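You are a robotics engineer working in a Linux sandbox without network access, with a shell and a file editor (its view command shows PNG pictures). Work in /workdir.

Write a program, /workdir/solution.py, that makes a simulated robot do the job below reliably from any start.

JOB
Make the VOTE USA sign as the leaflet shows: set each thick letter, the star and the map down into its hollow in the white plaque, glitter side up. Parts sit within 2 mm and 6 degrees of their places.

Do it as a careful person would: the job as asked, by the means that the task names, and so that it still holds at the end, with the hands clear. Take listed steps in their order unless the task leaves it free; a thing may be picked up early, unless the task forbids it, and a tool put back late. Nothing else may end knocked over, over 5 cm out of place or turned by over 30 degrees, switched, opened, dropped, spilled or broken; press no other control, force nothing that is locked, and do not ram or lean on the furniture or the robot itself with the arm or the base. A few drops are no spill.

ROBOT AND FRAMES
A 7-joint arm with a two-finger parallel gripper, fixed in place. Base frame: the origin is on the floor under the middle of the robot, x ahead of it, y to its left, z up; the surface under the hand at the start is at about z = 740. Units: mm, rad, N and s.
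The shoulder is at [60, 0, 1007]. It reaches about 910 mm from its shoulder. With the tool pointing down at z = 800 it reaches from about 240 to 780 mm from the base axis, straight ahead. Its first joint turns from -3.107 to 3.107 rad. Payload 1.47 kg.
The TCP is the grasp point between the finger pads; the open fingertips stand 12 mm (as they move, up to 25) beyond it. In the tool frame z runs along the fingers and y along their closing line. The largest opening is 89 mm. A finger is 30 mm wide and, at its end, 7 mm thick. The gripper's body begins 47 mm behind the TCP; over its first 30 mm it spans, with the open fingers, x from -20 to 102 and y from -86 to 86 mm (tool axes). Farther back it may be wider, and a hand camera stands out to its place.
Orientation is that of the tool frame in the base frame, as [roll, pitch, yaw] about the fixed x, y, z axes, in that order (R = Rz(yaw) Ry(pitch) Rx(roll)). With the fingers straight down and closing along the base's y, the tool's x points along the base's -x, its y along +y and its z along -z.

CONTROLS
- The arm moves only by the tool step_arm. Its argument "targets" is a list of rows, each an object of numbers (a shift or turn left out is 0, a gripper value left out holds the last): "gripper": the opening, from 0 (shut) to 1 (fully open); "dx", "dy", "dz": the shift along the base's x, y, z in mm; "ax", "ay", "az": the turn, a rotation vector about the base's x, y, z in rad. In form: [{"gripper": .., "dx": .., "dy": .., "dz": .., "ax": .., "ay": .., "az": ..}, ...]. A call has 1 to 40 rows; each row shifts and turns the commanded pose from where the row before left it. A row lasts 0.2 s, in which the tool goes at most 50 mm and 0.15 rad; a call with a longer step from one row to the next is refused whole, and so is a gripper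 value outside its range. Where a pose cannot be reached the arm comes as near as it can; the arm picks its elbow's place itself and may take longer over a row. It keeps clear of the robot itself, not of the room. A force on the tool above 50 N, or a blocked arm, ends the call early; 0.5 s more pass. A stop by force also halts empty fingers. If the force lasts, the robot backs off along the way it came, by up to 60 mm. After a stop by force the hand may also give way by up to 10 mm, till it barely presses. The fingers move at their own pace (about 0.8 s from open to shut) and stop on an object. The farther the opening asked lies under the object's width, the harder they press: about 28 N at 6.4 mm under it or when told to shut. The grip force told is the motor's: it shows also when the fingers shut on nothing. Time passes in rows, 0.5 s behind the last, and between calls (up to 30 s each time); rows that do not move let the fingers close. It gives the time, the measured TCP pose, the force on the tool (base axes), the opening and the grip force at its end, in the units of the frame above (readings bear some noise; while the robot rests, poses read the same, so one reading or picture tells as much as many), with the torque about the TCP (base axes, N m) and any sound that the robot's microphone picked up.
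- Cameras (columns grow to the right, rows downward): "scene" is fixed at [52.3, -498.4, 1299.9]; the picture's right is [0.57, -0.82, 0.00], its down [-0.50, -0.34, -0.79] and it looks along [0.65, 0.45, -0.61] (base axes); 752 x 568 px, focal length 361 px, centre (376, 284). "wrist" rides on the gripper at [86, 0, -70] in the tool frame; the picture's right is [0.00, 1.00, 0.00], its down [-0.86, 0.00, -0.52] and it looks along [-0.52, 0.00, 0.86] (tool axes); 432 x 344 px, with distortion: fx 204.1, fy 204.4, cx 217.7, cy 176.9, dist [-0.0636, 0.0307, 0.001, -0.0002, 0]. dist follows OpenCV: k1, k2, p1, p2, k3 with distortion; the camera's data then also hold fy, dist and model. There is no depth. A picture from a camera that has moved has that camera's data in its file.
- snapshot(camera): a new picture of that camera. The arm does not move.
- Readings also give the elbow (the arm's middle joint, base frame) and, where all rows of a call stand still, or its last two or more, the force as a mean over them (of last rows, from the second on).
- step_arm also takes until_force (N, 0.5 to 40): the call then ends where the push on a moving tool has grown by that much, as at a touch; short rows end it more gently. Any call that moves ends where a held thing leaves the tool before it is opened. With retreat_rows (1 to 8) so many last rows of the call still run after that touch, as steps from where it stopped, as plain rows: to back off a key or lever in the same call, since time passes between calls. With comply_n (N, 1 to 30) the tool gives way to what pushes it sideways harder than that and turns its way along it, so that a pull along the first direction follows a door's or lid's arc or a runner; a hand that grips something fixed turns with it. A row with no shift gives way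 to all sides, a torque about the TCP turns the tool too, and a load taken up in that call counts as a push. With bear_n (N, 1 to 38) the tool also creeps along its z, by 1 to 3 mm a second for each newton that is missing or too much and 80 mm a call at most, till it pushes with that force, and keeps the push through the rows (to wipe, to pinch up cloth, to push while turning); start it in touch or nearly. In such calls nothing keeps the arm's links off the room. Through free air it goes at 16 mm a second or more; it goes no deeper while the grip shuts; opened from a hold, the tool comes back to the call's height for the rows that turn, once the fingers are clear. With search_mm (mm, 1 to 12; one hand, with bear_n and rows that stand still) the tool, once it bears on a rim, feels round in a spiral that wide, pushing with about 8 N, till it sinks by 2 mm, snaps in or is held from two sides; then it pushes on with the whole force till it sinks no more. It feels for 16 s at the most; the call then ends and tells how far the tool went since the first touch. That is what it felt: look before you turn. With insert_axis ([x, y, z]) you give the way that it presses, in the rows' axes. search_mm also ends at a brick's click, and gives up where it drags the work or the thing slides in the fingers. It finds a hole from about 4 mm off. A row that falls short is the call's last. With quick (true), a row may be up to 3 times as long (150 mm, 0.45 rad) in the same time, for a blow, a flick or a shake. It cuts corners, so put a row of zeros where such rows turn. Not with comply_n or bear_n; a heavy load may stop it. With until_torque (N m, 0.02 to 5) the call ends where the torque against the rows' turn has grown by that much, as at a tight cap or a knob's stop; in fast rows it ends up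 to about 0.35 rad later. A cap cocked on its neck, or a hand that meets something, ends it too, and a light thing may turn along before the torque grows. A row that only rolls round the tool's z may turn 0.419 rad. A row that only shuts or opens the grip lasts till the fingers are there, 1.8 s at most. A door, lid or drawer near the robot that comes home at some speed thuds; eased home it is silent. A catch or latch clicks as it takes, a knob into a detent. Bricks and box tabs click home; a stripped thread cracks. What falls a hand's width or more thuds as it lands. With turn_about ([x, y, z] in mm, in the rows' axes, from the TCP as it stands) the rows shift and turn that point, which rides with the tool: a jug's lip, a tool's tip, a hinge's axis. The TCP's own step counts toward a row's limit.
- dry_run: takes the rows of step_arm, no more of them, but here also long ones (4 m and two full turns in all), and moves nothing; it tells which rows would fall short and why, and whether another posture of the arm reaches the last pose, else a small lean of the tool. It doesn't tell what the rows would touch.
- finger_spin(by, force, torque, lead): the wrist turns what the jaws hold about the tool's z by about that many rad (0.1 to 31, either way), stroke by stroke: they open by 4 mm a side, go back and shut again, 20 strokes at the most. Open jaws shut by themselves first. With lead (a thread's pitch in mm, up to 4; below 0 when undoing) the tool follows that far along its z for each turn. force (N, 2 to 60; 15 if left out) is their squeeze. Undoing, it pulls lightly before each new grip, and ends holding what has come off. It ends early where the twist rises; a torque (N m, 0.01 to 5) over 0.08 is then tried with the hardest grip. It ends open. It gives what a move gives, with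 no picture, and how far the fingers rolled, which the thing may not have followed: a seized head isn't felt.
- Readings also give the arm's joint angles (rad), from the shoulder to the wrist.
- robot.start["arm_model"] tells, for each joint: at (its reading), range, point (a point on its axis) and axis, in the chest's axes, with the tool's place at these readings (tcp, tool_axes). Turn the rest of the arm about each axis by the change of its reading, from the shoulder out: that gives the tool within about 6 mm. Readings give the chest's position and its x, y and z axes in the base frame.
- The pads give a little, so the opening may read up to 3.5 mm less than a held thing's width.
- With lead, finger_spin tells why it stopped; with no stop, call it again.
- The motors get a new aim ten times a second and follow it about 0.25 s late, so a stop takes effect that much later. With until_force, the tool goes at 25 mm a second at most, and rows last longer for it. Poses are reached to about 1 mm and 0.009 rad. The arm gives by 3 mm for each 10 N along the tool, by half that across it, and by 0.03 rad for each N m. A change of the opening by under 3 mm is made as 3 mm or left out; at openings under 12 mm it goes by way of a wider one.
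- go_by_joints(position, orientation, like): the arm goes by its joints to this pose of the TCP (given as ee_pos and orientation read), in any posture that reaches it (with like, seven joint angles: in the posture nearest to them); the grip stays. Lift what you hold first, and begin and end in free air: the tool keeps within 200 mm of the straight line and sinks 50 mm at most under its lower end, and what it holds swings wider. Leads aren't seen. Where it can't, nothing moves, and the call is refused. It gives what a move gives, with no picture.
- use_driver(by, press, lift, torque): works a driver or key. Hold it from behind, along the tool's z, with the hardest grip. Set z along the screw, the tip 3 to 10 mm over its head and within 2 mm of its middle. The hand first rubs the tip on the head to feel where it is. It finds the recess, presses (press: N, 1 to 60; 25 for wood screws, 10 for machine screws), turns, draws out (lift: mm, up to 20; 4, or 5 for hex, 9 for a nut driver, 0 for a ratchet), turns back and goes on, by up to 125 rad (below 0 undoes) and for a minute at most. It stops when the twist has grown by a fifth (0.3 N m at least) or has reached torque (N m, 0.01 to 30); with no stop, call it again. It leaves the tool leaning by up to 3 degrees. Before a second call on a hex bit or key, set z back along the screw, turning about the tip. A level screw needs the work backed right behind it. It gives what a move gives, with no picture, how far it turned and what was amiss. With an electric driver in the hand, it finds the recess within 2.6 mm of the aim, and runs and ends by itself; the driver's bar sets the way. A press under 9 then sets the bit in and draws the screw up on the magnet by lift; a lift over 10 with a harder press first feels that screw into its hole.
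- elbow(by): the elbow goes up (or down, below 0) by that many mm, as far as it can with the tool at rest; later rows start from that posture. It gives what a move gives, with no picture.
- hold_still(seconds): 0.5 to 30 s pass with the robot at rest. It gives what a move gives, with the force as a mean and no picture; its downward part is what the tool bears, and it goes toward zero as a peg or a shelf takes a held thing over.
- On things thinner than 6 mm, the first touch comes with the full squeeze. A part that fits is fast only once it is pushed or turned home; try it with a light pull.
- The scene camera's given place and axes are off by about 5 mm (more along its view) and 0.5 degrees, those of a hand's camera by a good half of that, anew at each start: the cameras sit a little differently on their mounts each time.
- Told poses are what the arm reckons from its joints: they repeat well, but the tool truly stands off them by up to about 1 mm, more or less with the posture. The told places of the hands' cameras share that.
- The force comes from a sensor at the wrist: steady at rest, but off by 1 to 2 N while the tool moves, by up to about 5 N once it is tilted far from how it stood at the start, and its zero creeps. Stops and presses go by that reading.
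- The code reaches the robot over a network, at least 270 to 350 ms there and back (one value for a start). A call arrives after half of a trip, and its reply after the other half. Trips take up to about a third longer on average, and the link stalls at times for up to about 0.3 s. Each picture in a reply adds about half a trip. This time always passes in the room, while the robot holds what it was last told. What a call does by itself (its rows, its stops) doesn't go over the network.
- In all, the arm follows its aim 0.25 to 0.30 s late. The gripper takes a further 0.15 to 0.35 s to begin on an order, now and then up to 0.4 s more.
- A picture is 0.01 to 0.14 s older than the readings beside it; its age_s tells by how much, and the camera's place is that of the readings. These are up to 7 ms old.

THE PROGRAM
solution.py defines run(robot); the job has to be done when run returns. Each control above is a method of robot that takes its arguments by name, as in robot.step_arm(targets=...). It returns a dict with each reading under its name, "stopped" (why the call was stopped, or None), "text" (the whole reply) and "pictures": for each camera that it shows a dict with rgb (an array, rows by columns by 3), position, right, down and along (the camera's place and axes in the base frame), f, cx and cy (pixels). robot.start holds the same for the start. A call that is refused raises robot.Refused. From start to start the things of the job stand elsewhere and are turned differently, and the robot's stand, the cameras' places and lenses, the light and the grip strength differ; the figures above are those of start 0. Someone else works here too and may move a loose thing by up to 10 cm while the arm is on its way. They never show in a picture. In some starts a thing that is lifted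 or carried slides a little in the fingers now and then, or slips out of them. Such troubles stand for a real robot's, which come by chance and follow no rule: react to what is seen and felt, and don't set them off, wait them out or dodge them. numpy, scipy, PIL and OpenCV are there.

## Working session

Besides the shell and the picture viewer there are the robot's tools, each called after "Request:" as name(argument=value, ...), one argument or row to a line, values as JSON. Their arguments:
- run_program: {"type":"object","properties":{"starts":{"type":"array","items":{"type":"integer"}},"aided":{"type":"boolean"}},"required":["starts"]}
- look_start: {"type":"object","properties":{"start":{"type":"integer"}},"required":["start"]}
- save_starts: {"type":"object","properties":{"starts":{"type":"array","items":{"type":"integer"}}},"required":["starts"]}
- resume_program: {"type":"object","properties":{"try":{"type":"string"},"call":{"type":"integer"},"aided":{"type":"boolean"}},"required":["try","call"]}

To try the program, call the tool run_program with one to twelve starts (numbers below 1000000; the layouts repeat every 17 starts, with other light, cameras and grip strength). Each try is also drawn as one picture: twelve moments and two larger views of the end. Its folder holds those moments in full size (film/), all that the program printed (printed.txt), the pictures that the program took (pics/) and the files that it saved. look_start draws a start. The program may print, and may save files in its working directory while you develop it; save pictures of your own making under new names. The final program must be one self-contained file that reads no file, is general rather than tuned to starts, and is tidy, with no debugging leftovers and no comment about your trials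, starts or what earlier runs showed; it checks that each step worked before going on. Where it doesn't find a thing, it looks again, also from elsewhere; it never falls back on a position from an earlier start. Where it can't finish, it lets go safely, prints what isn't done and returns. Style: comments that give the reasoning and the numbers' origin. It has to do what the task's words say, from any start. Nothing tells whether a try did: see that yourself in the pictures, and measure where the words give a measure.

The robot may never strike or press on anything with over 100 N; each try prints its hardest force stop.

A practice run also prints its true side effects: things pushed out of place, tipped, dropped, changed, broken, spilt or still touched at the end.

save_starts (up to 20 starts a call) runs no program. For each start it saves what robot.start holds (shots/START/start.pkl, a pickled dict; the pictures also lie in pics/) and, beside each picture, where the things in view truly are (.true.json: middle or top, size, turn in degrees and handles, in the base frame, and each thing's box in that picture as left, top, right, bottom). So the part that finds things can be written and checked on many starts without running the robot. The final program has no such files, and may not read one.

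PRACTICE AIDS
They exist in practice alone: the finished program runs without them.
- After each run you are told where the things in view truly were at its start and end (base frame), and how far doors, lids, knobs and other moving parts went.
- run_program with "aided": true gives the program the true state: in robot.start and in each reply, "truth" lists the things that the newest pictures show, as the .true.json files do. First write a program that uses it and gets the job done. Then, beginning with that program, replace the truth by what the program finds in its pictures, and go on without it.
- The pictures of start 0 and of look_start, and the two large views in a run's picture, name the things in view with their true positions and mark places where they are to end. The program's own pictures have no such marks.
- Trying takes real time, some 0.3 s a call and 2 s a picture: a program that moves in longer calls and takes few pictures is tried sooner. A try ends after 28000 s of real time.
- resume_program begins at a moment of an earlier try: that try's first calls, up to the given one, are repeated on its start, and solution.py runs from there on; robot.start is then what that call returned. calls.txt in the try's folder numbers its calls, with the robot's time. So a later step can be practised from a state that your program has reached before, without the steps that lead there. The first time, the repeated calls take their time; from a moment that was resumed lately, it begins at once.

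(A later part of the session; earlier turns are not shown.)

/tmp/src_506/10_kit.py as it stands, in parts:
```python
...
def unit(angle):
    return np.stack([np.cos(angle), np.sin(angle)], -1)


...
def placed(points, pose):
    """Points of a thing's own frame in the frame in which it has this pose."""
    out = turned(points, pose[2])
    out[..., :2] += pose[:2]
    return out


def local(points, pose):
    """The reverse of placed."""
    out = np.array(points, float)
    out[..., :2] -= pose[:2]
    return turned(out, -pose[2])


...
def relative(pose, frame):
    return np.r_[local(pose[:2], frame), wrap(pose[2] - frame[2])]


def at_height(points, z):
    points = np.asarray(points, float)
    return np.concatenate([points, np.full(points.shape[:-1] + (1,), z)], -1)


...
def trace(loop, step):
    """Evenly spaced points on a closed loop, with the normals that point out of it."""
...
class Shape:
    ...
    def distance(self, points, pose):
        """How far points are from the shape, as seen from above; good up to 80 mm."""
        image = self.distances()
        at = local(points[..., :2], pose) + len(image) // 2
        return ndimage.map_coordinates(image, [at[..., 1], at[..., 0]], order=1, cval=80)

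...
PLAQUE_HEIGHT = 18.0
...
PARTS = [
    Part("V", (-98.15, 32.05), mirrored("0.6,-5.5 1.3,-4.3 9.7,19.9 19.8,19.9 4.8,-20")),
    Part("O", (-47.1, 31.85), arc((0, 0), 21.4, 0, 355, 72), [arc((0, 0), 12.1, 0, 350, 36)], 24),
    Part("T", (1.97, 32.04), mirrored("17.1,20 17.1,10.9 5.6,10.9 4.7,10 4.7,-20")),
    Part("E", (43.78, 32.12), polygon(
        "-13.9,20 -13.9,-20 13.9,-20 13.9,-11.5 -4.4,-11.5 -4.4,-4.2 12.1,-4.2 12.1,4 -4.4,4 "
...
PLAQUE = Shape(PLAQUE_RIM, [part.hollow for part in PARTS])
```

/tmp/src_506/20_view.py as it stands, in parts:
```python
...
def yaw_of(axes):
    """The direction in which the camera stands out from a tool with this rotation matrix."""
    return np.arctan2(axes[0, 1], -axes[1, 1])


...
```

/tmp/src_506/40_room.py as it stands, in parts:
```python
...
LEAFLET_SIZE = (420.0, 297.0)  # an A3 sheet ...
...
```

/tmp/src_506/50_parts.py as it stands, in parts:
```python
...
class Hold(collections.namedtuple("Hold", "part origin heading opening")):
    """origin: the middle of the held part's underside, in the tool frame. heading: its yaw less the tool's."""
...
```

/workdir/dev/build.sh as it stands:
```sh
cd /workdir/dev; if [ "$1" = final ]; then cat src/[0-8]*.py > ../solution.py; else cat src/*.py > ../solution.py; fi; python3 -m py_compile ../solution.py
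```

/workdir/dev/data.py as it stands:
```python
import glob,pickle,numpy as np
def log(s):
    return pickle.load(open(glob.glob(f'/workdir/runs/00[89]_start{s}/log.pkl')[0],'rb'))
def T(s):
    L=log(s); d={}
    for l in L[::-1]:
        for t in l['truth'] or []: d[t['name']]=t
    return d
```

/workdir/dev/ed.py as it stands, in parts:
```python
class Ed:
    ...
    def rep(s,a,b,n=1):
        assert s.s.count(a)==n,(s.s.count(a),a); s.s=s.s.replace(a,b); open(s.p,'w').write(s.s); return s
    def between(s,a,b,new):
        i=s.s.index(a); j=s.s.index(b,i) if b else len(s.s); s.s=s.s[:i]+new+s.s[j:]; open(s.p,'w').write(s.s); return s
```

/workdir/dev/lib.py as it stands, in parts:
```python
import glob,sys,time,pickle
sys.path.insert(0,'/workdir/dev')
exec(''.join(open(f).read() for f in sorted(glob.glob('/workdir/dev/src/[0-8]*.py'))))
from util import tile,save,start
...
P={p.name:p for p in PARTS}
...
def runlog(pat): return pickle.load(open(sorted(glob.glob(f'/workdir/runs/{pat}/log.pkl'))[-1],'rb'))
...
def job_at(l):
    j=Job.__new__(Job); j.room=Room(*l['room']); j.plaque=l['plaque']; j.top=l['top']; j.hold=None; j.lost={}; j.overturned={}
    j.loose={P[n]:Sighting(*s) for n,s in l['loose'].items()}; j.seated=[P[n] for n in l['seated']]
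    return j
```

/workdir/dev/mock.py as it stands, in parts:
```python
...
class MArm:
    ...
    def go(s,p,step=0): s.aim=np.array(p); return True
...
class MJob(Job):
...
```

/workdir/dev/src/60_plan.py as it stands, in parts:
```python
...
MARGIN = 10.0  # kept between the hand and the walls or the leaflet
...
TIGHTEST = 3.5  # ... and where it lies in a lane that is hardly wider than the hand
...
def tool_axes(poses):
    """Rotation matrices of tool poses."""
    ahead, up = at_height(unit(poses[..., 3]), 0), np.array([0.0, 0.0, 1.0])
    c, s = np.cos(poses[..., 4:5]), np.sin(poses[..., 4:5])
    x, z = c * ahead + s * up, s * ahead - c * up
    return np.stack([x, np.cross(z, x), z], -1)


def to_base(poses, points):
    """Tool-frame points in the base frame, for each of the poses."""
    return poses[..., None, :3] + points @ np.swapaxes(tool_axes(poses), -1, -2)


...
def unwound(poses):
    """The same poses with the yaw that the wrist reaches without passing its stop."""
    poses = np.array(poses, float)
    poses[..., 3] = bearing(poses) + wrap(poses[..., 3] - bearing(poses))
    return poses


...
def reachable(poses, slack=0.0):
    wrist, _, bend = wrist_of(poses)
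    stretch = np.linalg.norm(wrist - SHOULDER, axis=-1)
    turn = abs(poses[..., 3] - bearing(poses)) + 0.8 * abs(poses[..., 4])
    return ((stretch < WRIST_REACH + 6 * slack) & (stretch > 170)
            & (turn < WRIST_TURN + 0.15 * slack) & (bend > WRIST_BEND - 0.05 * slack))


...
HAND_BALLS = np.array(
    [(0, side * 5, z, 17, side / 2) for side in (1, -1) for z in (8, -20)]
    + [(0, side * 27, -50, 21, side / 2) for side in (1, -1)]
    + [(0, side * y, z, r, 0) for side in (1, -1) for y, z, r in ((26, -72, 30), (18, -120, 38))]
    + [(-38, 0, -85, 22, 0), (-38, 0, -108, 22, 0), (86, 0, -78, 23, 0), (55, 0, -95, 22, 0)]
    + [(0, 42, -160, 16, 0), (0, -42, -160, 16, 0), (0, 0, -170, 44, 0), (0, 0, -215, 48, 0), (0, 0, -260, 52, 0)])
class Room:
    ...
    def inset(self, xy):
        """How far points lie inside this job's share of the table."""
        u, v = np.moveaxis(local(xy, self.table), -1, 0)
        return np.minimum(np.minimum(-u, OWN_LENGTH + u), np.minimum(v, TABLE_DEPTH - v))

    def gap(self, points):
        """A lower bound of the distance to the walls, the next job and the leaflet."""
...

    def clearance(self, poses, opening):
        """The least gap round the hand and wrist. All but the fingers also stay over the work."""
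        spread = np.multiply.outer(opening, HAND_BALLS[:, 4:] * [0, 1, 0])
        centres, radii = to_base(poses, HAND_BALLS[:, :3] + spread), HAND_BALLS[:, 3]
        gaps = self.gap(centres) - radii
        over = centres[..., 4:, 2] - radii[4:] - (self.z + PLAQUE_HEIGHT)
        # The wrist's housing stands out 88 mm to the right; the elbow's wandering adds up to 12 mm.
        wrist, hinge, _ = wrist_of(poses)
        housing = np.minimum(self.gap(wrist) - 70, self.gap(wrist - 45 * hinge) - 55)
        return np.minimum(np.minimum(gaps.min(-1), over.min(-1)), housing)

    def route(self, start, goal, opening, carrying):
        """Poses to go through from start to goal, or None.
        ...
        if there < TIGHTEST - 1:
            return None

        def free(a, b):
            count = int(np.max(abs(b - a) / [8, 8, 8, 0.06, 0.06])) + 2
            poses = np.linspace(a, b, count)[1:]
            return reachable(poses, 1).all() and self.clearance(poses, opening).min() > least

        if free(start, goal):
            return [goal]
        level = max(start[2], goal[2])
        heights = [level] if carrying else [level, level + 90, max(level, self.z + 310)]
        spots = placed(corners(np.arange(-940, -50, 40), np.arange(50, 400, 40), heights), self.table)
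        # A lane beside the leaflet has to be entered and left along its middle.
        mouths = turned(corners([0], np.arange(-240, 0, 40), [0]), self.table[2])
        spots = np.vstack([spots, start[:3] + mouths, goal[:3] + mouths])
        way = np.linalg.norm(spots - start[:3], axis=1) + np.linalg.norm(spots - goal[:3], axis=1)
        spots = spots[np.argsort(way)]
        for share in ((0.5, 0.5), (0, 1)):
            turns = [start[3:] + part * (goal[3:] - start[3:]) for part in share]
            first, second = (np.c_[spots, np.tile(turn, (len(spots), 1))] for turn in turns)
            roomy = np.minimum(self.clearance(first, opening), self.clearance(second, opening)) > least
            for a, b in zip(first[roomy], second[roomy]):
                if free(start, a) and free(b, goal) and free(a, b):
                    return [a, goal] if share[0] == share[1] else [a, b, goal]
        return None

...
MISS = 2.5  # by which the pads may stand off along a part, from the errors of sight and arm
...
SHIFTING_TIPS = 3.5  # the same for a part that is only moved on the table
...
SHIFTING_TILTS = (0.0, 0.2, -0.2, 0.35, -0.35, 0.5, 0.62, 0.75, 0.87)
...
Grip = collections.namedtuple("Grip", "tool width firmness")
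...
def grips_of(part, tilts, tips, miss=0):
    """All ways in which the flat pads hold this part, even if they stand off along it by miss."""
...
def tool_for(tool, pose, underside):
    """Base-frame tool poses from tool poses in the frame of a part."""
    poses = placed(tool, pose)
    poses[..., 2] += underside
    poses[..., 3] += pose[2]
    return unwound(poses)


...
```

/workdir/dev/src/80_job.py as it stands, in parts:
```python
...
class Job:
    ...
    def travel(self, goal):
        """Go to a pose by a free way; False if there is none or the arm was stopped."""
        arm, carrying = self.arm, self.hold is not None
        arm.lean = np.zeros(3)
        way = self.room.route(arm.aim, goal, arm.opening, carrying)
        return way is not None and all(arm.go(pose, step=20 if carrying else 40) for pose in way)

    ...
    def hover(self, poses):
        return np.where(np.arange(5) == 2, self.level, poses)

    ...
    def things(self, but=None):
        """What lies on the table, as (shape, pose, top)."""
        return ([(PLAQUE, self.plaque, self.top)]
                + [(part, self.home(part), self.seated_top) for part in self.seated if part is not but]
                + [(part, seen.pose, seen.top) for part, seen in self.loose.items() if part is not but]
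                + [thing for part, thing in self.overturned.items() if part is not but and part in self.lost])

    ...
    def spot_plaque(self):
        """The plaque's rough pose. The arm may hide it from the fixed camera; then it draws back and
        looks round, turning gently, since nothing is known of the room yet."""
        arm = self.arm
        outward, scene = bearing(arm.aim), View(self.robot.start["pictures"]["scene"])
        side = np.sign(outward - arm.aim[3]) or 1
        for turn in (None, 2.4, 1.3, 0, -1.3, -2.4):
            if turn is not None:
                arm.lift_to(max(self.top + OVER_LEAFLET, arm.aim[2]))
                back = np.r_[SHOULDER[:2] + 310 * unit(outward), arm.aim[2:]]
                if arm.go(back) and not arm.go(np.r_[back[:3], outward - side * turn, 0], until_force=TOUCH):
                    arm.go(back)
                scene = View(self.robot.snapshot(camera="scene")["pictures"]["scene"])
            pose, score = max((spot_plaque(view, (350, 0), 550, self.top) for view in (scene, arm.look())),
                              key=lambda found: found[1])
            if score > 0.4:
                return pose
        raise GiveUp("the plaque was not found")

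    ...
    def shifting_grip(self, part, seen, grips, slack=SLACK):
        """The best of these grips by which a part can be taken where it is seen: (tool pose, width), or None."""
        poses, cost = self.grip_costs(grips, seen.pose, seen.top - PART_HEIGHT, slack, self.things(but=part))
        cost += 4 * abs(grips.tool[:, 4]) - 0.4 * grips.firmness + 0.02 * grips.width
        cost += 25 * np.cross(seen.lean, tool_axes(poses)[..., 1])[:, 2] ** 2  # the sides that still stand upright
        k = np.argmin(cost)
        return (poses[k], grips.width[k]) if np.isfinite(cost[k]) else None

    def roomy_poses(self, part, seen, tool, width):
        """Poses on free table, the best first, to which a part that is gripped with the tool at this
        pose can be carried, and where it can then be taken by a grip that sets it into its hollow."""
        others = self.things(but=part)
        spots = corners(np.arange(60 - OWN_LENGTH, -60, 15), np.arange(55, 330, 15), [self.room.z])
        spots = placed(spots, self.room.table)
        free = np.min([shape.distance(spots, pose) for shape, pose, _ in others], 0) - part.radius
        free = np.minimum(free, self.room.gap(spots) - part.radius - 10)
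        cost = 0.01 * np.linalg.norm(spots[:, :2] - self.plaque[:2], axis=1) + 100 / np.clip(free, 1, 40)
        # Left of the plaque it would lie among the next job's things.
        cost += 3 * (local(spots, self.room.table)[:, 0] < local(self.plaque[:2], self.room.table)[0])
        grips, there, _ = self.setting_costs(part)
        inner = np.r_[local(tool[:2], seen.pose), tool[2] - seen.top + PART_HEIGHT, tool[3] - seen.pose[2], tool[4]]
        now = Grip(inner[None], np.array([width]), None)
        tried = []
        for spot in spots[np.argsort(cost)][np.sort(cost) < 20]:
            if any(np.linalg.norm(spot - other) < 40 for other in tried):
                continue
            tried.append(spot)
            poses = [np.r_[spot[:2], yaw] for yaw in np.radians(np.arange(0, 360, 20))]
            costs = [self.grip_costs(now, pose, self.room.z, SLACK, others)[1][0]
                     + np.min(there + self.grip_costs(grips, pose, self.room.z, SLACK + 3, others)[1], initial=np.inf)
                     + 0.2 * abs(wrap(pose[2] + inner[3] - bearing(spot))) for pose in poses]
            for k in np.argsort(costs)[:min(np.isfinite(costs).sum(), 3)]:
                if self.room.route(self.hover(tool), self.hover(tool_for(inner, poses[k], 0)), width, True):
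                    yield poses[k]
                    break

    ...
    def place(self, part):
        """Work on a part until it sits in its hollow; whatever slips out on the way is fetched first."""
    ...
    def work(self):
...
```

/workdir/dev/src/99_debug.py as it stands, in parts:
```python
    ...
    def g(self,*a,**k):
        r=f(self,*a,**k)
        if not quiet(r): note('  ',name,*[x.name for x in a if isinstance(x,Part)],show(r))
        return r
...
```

View /tmp/lf.png

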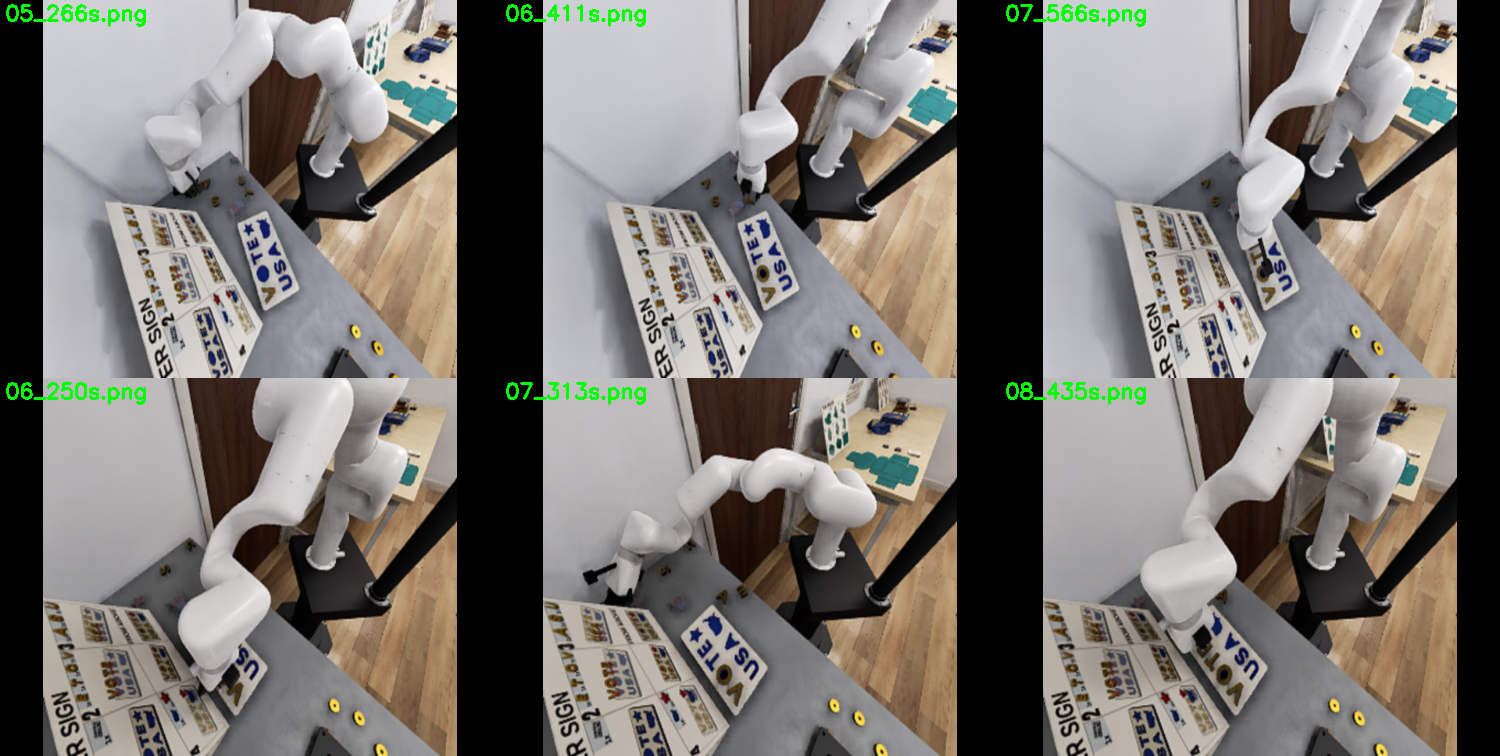

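```bash
cd /workdir/dev; cat > lf.py <<'E'
from lib import *
def show(room,way,start,opening):
    for a,b in zip([start]+way,way):
        print(' leg',np.r_[local(a[:2],room.table),a[2],a[3]-room.table[2],a[4]],'->',np.r_[local(b[:2],room.table),b[2],b[3]-room.table[2],b[4]])
        ps=np.linspace(a,b,40); c=room.clearance(ps,opening); k=c.argmin(); p=ps[k]
        cen=to_base(p,HAND_BALLS[:,:3]+opening*HAND_BALLS[:,4:]*[0,1,0]); g=room.gap(cen)-HAND_BALLS[:,3]
        print('   min',k,c[k].round(1),'ball',HAND_BALLS[g.argmin()],g.min().round(1),'leaflet frame',local(cen[g.argmin()],room.leaflet)-[0,0,740])
for pat,name,n in (('052_start562','T',34),('052_start560','E',None)):
    L=runlog(pat)
    if n is None: n=[i for i,l in enumerate(L) if 'pick/shift' in l['tag']][-1]
    l=L[n]; j=job_at(l); part=P[name]; seen=j.loose[part]
    grip=j.shifting_grip(part,seen,grips_of(part,SHIFTING_TILTS,SHIFTING_TIPS,MISS)); print(pat,n,grip, 'leaflet in table',relative(j.room.leaflet,j.room.table),LEAFLET_SIZE)
    pose=next(j.roomy_poses(part,seen,*grip)); tool,width=grip
    inner=np.r_[local(tool[:2],seen.pose),tool[2]-740,tool[3]-seen.pose[2],tool[4]]
    st=j.hover(tool); way=j.room.route(st,j.hover(tool_for(inner,pose,740)),width,True); show(j.room,way,st,width)
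    prev=L[n-2]; R=Rotation.from_euler('xyz',prev['r']['orientation']).as_matrix(); p0=unwound(np.r_[prev['r']['ee_pos'],yaw_of(R),np.arcsin(R[2,0])])
    print(' way in'); show(j.room,j.room.route(p0,st,width+10,False),p0,width+10)
    for m in (n-2,n-1,n): print(L[m]['r']['time'],L[m]['r']['joint angles'],L[m]['r']['force'])
E
python3 lf.py; grep -n 'LEAFLET\|NEXT_JOB\|WALL_GAP\|TABLE_DEPTH' src/[1-4]*.py | head -20
```

```text
052_start562 34 (array([864.96, 149.48, 770.2 ,   0.89,   0.87]), np.float64(40.0)) leaflet in table [-374.68  299.64   -0.  ] (420.0, 297.0)
 leg [-72.65 363.3  809.83   1.67   0.87] -> [-180.    250.    809.83    2.27    0.87]
   min 17 10.3 ball [ 0.  -5.   8.  17.  -0.5] 10.3 leaflet frame [229.67  11.75  64.67]
 leg [-180.    250.    809.83    2.27    0.87] -> [-443.37   68.19  809.83    2.88    0.87]
   min 0 19.4 ball [   0.    0. -260.   52.    0.] 19.4 leaflet frame [ 323.83 -200.24  237.49]
 way in
 leg [-89.75 303.32 809.4    1.3    0.25] -> [-72.65 363.3  809.83   1.67   0.87]
   min 39 16.0 ball [  0.   27.  -50.   21.    0.5] 16.0 leaflet frame [357.58  32.03 102.07]
297.7 [0.255, 1.112, -0.265, 0.867, 0.394, 0.974, -0.548] [-0.5, 0.0, 0.2]
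303.2 [-0.058, 1.197, 0.3, 0.927, 0.731, 0.578, -1.449] [-0.6, 0.4, 0.5]
309.9 [-0.056, 1.293, 0.318, 0.862, 0.728, 0.56, -1.484] [-0.6, 0.1, 0.4]
052_start560 55 (array([750.32, 275.51, 770.21,  -1.61,  -0.35]), np.float64(48.58355273827014)) leaflet in table [-369.66  295.51    0.  ] (420.0, 297.0)
 leg [-98.66 372.14 810.13  -0.83  -0.35] -> [-220.    170.    810.13    0.19   -0.35]
   min 17 4.5 ball [ 0.  -5.   8.  17.  -0.5] 4.5 leaflet frame [226.58  16.49  62.62]
 leg [-220.    170.    810.13    0.19   -0.35] -> [-282.94   60.21  810.13    1.2    -0.35]
   min 0 72.8 ball [  0.  -27.  -50.   21.   -0.5] 96.3 leaflet frame [156.83 -72.06 117.1 ]
 way in
 leg [-86.19 312.02 809.9    1.83   0.25] -> [-140.    250.    810.13    0.5    -0.05]
   min 19 15.4 ball [ 0.  -5.   8.  17.  -0.5] 15.4 leaflet frame [225.82  -0.19  62.06]
 leg [-140.    250.    810.13    0.5    -0.05] -> [-98.66 372.14 810.13  -0.83  -0.35]
   min 39 6.4 ball [   0.    0. -260.   52.    0.] 6.4 leaflet frame [331.29  10.66 314.37]
458.5 [0.068, 0.838, 0.307, 1.374, -0.075, 0.773, -0.742] [0.3, 0.0, -0.6]
471.4 [0.325, 1.15, -0.091, 0.764, 0.456, 1.145, 1.737] [0.2, -0.2, -0.8]
480.5 [0.323, 1.204, -0.082, 0.777, 0.463, 1.082, 1.71] [0.3, -0.3, -0.6]
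src/40_room.py:7:TABLE_DEPTH = 500.0
src/40_room.py:8:WALL_GAP = 20.0  # between the table's end and the side wall
src/40_room.py:10:NEXT_JOB = (870.0, 150.0)  # ... and from here on its tall ones, with a bound for their height
src/40_room.py:11:LEAFLET_SIZE = (420.0, 297.0)  # an A3 sheet ...
src/40_room.py:12:LEAFLET_LEAN = np.radians(27)  # ... on a stand that leans back
src/40_room.py:67:    return np.stack([points[..., 0], up * np.sin(LEAFLET_LEAN), up * np.cos(LEAFLET_LEAN)], -1)
src/40_room.py:72:    width, height = LEAFLET_SIZE
```

```bash
cd /workdir/dev; rm -rf /tmp/src_571; cp -r src /tmp/src_571; grep -n 'route(' src/*.py mock.py; grep -n 'Hold' src/50*.py; cat > /tmp/e.py <<'E'
from ed import Ed
e=Ed('60_plan.py')
e.rep('''    def clearance(self, poses, opening):
        """The least gap round the hand and wrist. All but the fingers also stay over the work."""''','''    def gaps(self, poses, opening):
        """The gaps round each ball of the hand, and round the wrist. All but the fingers also stay over the work."""''')
e.rep('''        over = centres[..., 4:, 2] - radii[4:] - (self.z + PLAQUE_HEIGHT)
''','''        gaps[..., 4:] = np.minimum(gaps[..., 4:], centres[..., 4:, 2] - radii[4:] - (self.z + PLAQUE_HEIGHT))
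''')
e.between('        return np.minimum(np.minimum(gaps.min(-1), over.min(-1)), housing)','        if free(start, goal):','''        return np.concatenate([gaps, housing[..., None]], -1)

    def clearance(self, poses, opening):
        return self.gaps(poses, opening).min(-1)

    def route(self, start, goal, opening, hold):
        """Poses to go through from start to goal, with what is held (a Hold or None); or None.

        If the straight way is blocked, the hand slides to a roomy spot, turns there and slides on.
        A carried part stays low and over the table, so that a slip does no harm.
        """
        if self.clearance(goal, opening) < TIGHTEST - 1:
            return None

        def gaps(poses):
            if hold is None:
                return self.gaps(poses, opening)
            return np.c_[self.gaps(poses, opening), self.gap(to_base(poses, hold.origin[None])) - hold.part.radius]

        # Only what is in a tight place at either end may come as close on the way.
        least = np.minimum(gaps(np.array([start, goal])).min(0), MARGIN) - 2

        def free(a, b):
            count = int(np.max(abs(b - a) / [8, 8, 8, 0.06, 0.06])) + 2
            poses = np.linspace(a, b, count)[1:]
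            return reachable(poses, 1).all() and (gaps(poses) > least).all()

''')
e.rep('heights = [level] if carrying else','heights = [level] if hold else')
e.rep('roomy = np.minimum(self.clearance(first, opening), self.clearance(second, opening)) > least','roomy = (np.minimum(gaps(first), gaps(second)) > least).all(1)')
e=Ed('80_job.py')
e.rep('''        arm, carrying = self.arm, self.hold is not None
        arm.lean = np.zeros(3)
        way = self.room.route(arm.aim, goal, arm.opening, carrying)
        return way is not None and all(arm.go(pose, step=20 if carrying else 40) for pose in way)''','''        arm = self.arm
        arm.lean = np.zeros(3)
        way = self.room.route(arm.aim, goal, arm.opening, self.hold)
        return way is not None and all(arm.go(pose, step=20 if self.hold else 40) for pose in way)''')
e.rep('''        now = Grip(inner[None], np.array([width]), None)
''','''        now = Grip(inner[None], np.array([width]), None)
        hold = Hold(part, -inner[:3] @ tool_axes(inner), -inner[3], width)
''')
e.rep('self.hover(tool_for(inner, poses[k], 0)), width, True)','self.hover(tool_for(inner, poses[k], 0)), width, hold)')
E
PYTHONPATH=. python3 /tmp/e.py; awk 'length>120{print FILENAME": "FNR}' src/[0-8]*.py
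sed -i 's/width,True); show/width,Hold(part,-inner[:3]@tool_axes(inner),0,width)); show/; s/width+10,False)/width+10,None)/' lf.py; python3 lf.py | grep -v '^[0-9]*\.[0-9] '
(python3 mock.py > /tmp/m0.txt; python3 mock.py 100 > /tmp/m1.txt ) & (python3 mock.py 200 > /tmp/m2.txt; python3 mock.py 300 > /tmp/m3.txt); wait; cat /tmp/m0.txt; grep -h 'FAIL\|NO' /tmp/m[123].txt | sort -n
```

```text
src/60_plan.py:114:    def route(self, start, goal, opening, carrying):
src/80_job.py:41:        way = self.room.route(arm.aim, goal, arm.opening, carrying)
src/80_job.py:373:                if self.room.route(self.hover(tool), self.hover(tool_for(inner, poses[k], 0)), width, True):
14:class Hold(collections.namedtuple("Hold", "part origin heading opening")):
052_start562 34 (array([864.96, 149.48, 770.2 ,   0.89,   0.87]), np.float64(40.0)) leaflet in table [-374.68  299.64   -0.  ] (420.0, 297.0)
 leg [-72.65 363.3  809.83   1.67   0.87] -> [-180.    210.    809.83    2.27    0.87]
   min 23 16.3 ball [   0.    0. -260.   52.    0.] 16.3 leaflet frame [ 327.02 -204.11  237.49]
 leg [-180.    210.    809.83    2.27    0.87] -> [-443.37   68.19  809.83    2.88    0.87]
   min 0 19.4 ball [   0.    0. -260.   52.    0.] 19.4 leaflet frame [ 323.94 -240.23  237.49]
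 way in
 leg [-89.75 303.32 809.4    1.3    0.25] -> [-72.65 363.3  809.83   1.67   0.87]
   min 39 16.0 ball [  0.   27.  -50.   21.    0.5] 16.0 leaflet frame [357.58  32.03 102.07]
052_start560 55 (array([750.32, 275.51, 770.21,  -1.61,  -0.35]), np.float64(48.58355273827014)) leaflet in table [-369.66  295.51    0.  ] (420.0, 297.0)
 leg [-98.66 372.14 810.13  -0.83  -0.35] -> [-180.    130.    810.13    0.19   -0.35]
   min 0 6.4 ball [   0.    0. -260.   52.    0.] 6.4 leaflet frame [331.29  10.66 314.37]
 leg [-180.    130.    810.13    0.19   -0.35] -> [-282.94   60.21  810.13    1.2    -0.35]
   min 0 60.4 ball [   0.    0. -260.   52.    0.] 60.4 leaflet frame [ 277.1  -149.06  314.37]
 way in
 leg [-86.19 312.02 809.9    1.83   0.25] -> [-140.    250.    810.13    0.5    -0.05]
   min 19 15.4 ball [ 0.  -5.   8.  17.  -0.5] 15.4 leaflet frame [225.82  -0.19  62.06]
 leg [-140.    250.    810.13    0.5    -0.05] -> [-98.66 372.14 810.13  -0.83  -0.35]
   min 39 6.4 ball [   0.    0. -260.   52.    0.] 6.4 leaflet frame [331.29  10.66 314.37]
0 V O T(0.2) E U(0.2) S A star map 2s
1 V O DRAGT(t0.9,[ 26. -31.],c20) T(0.9) >-450,70 T E U S A star(0.2) map 3s
2 V(0.3) >-389,145 V O T E U S A star map 2s
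3 V(-0.2) >-164,55 V O T E U S A DRAGstar(t0.5,[  -0. -130.],c9) star(-0.2) map 3s
4 V(-0.2) >-420,55 V O T E U S A star(-0.2) map 2s
5 V O T E(-0.2) U S A star map 2s
6 V O T E U S(0.5) >-405,145 S A star(0.2) map 2s
7 V >-495,70 V O T E U(0.2) S A star map 2s
8 V O T E U S A star map 2s
9 V(-0.3) >-465,54 V O T(0.5) >-480,55 T E U S A star map 2s
10 V O T E U S DRAGA(t0.6,[ 27. -75.],c13) A(0.2) star map 2s
11 V O T E(0.3) >-210,160 E U S A star(0.2) map 2s
12 V O T E U S A star map 2s
13 V O T E U S DRAGA(t0.6,[ -0. -80.],c18) A(0.3) >-435,70 A star(-0.2) map 2s
14 V O T E(-0.2) U S(0.2) A star map 2s
15 V(0.2) >-465,54 V O T E U S A star map(0.5) >-420,54 map 3s
16 V O T E(-0.3) >-285,54 E U S A star map 3s
```

```bash
cd /workdir/dev; cat > mock2.py <<'E'
import sys
from mock import *
a,b=int(sys.argv[1]),int(sys.argv[2]); bad=0
for s in range(a,b):
    rng=np.random.default_rng(s); j=MJob(s%17,rng)
    # move the plaque or two parts by up to 100 mm
    def ok(shape,pose,but):
        pts=at_height(placed(trace(shape.outer,4)[0],pose),740.)
        return j.room.inset(pts[:,:2]).min()>10 and j.room.gap(pts).min()>12 and all(sh.distance(pts,p).min()>8 and shape.distance(at_height(p[None,:2],740.),pose).min()>8 for sh,p,_ in j.things(but=but) if sh is not shape)
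    for k in range(3):
        for _ in range(50):
            d=np.r_[rng.uniform(30,100)*unit(rng.uniform(0,7)),rng.normal(0,.2)]
            if k==0:
                if ok(PLAQUE,j.plaque+d,None): j.plaque=j.plaque+d; break
            else:
                p=PARTS[rng.integers(9)]
                if p in j.loose and ok(p,j.loose[p].pose+d,p): j.loose[p]=j.loose[p]._replace(pose=j.loose[p].pose+d); break
    try:
      for turn in range(2):
        for p in PARTS:
            if p in j.loose: j.place(p)
    except GiveUp as e: j.out.append('GIVEUP')
    left=[p.name+str(local(j.loose[p].pose[:2],j.room.table).round()) for p in PARTS if p in j.loose]
    no=collections.Counter(o for o in j.out if o.startswith(('NO','GIVE')))
    if left or no: print(s,s%17,left,dict(no),'plaque',relative(j.plaque,j.room.table),flush=True); bad+=bool(left)
print('bad',bad,'of',b-a)
E
mkdir -p /tmp/old && cp mock.py mock2.py util.py data.py /tmp/old/ && sed "s|/workdir/dev/src/|/tmp/src_571/|; s|sys.path.insert(0,'/workdir/dev')||" lib.py > /tmp/old/lib.py
(timeout 560 python3 mock2.py 0 120 > /tmp/n.txt 2>&1) & (cd /tmp/old; timeout 560 python3 mock2.py 0 120 > /tmp/o.txt 2>&1); wait; echo new; cut -c1-160 /tmp/n.txt; echo old; cut -c1-160 /tmp/o.txt
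```

```text
new
9 9 ['T[-34. 348.]'] {} plaque [-471.11  176.96    0.05]
13 13 ['A[-79. 462.]'] {} plaque [-498.3   164.62    0.  ]
73 5 ['T[-91. 464.]'] {} plaque [-543.51  153.22    0.15]
81 13 ['A[-71. 425.]'] {} plaque [-487.36  201.06   -0.09]
88 3 ['star[-73. 353.]'] {} plaque [-568.23  177.07    0.31]
91 6 ['S[-85. 399.]'] {} plaque [-579.37  150.47    1.61]
bad 6 of 120
old
9 9 ['T[-34. 348.]'] {} plaque [-471.11  176.96    0.05]
13 13 ['A[-79. 462.]'] {} plaque [-498.3   164.62    0.  ]
73 5 ['T[-91. 464.]'] {} plaque [-543.51  153.22    0.15]
81 13 ['A[-71. 425.]'] {} plaque [-487.36  201.06   -0.09]
88 3 ['star[-73. 353.]'] {} plaque [-568.23  177.07    0.31]
91 6 ['S[-85. 399.]'] {} plaque [-579.37  150.47    1.61]
bad 6 of 120
```

```bash
cd /workdir; sh dev/build.sh; wc -l solution.py
```

```text
2249 solution.py
```

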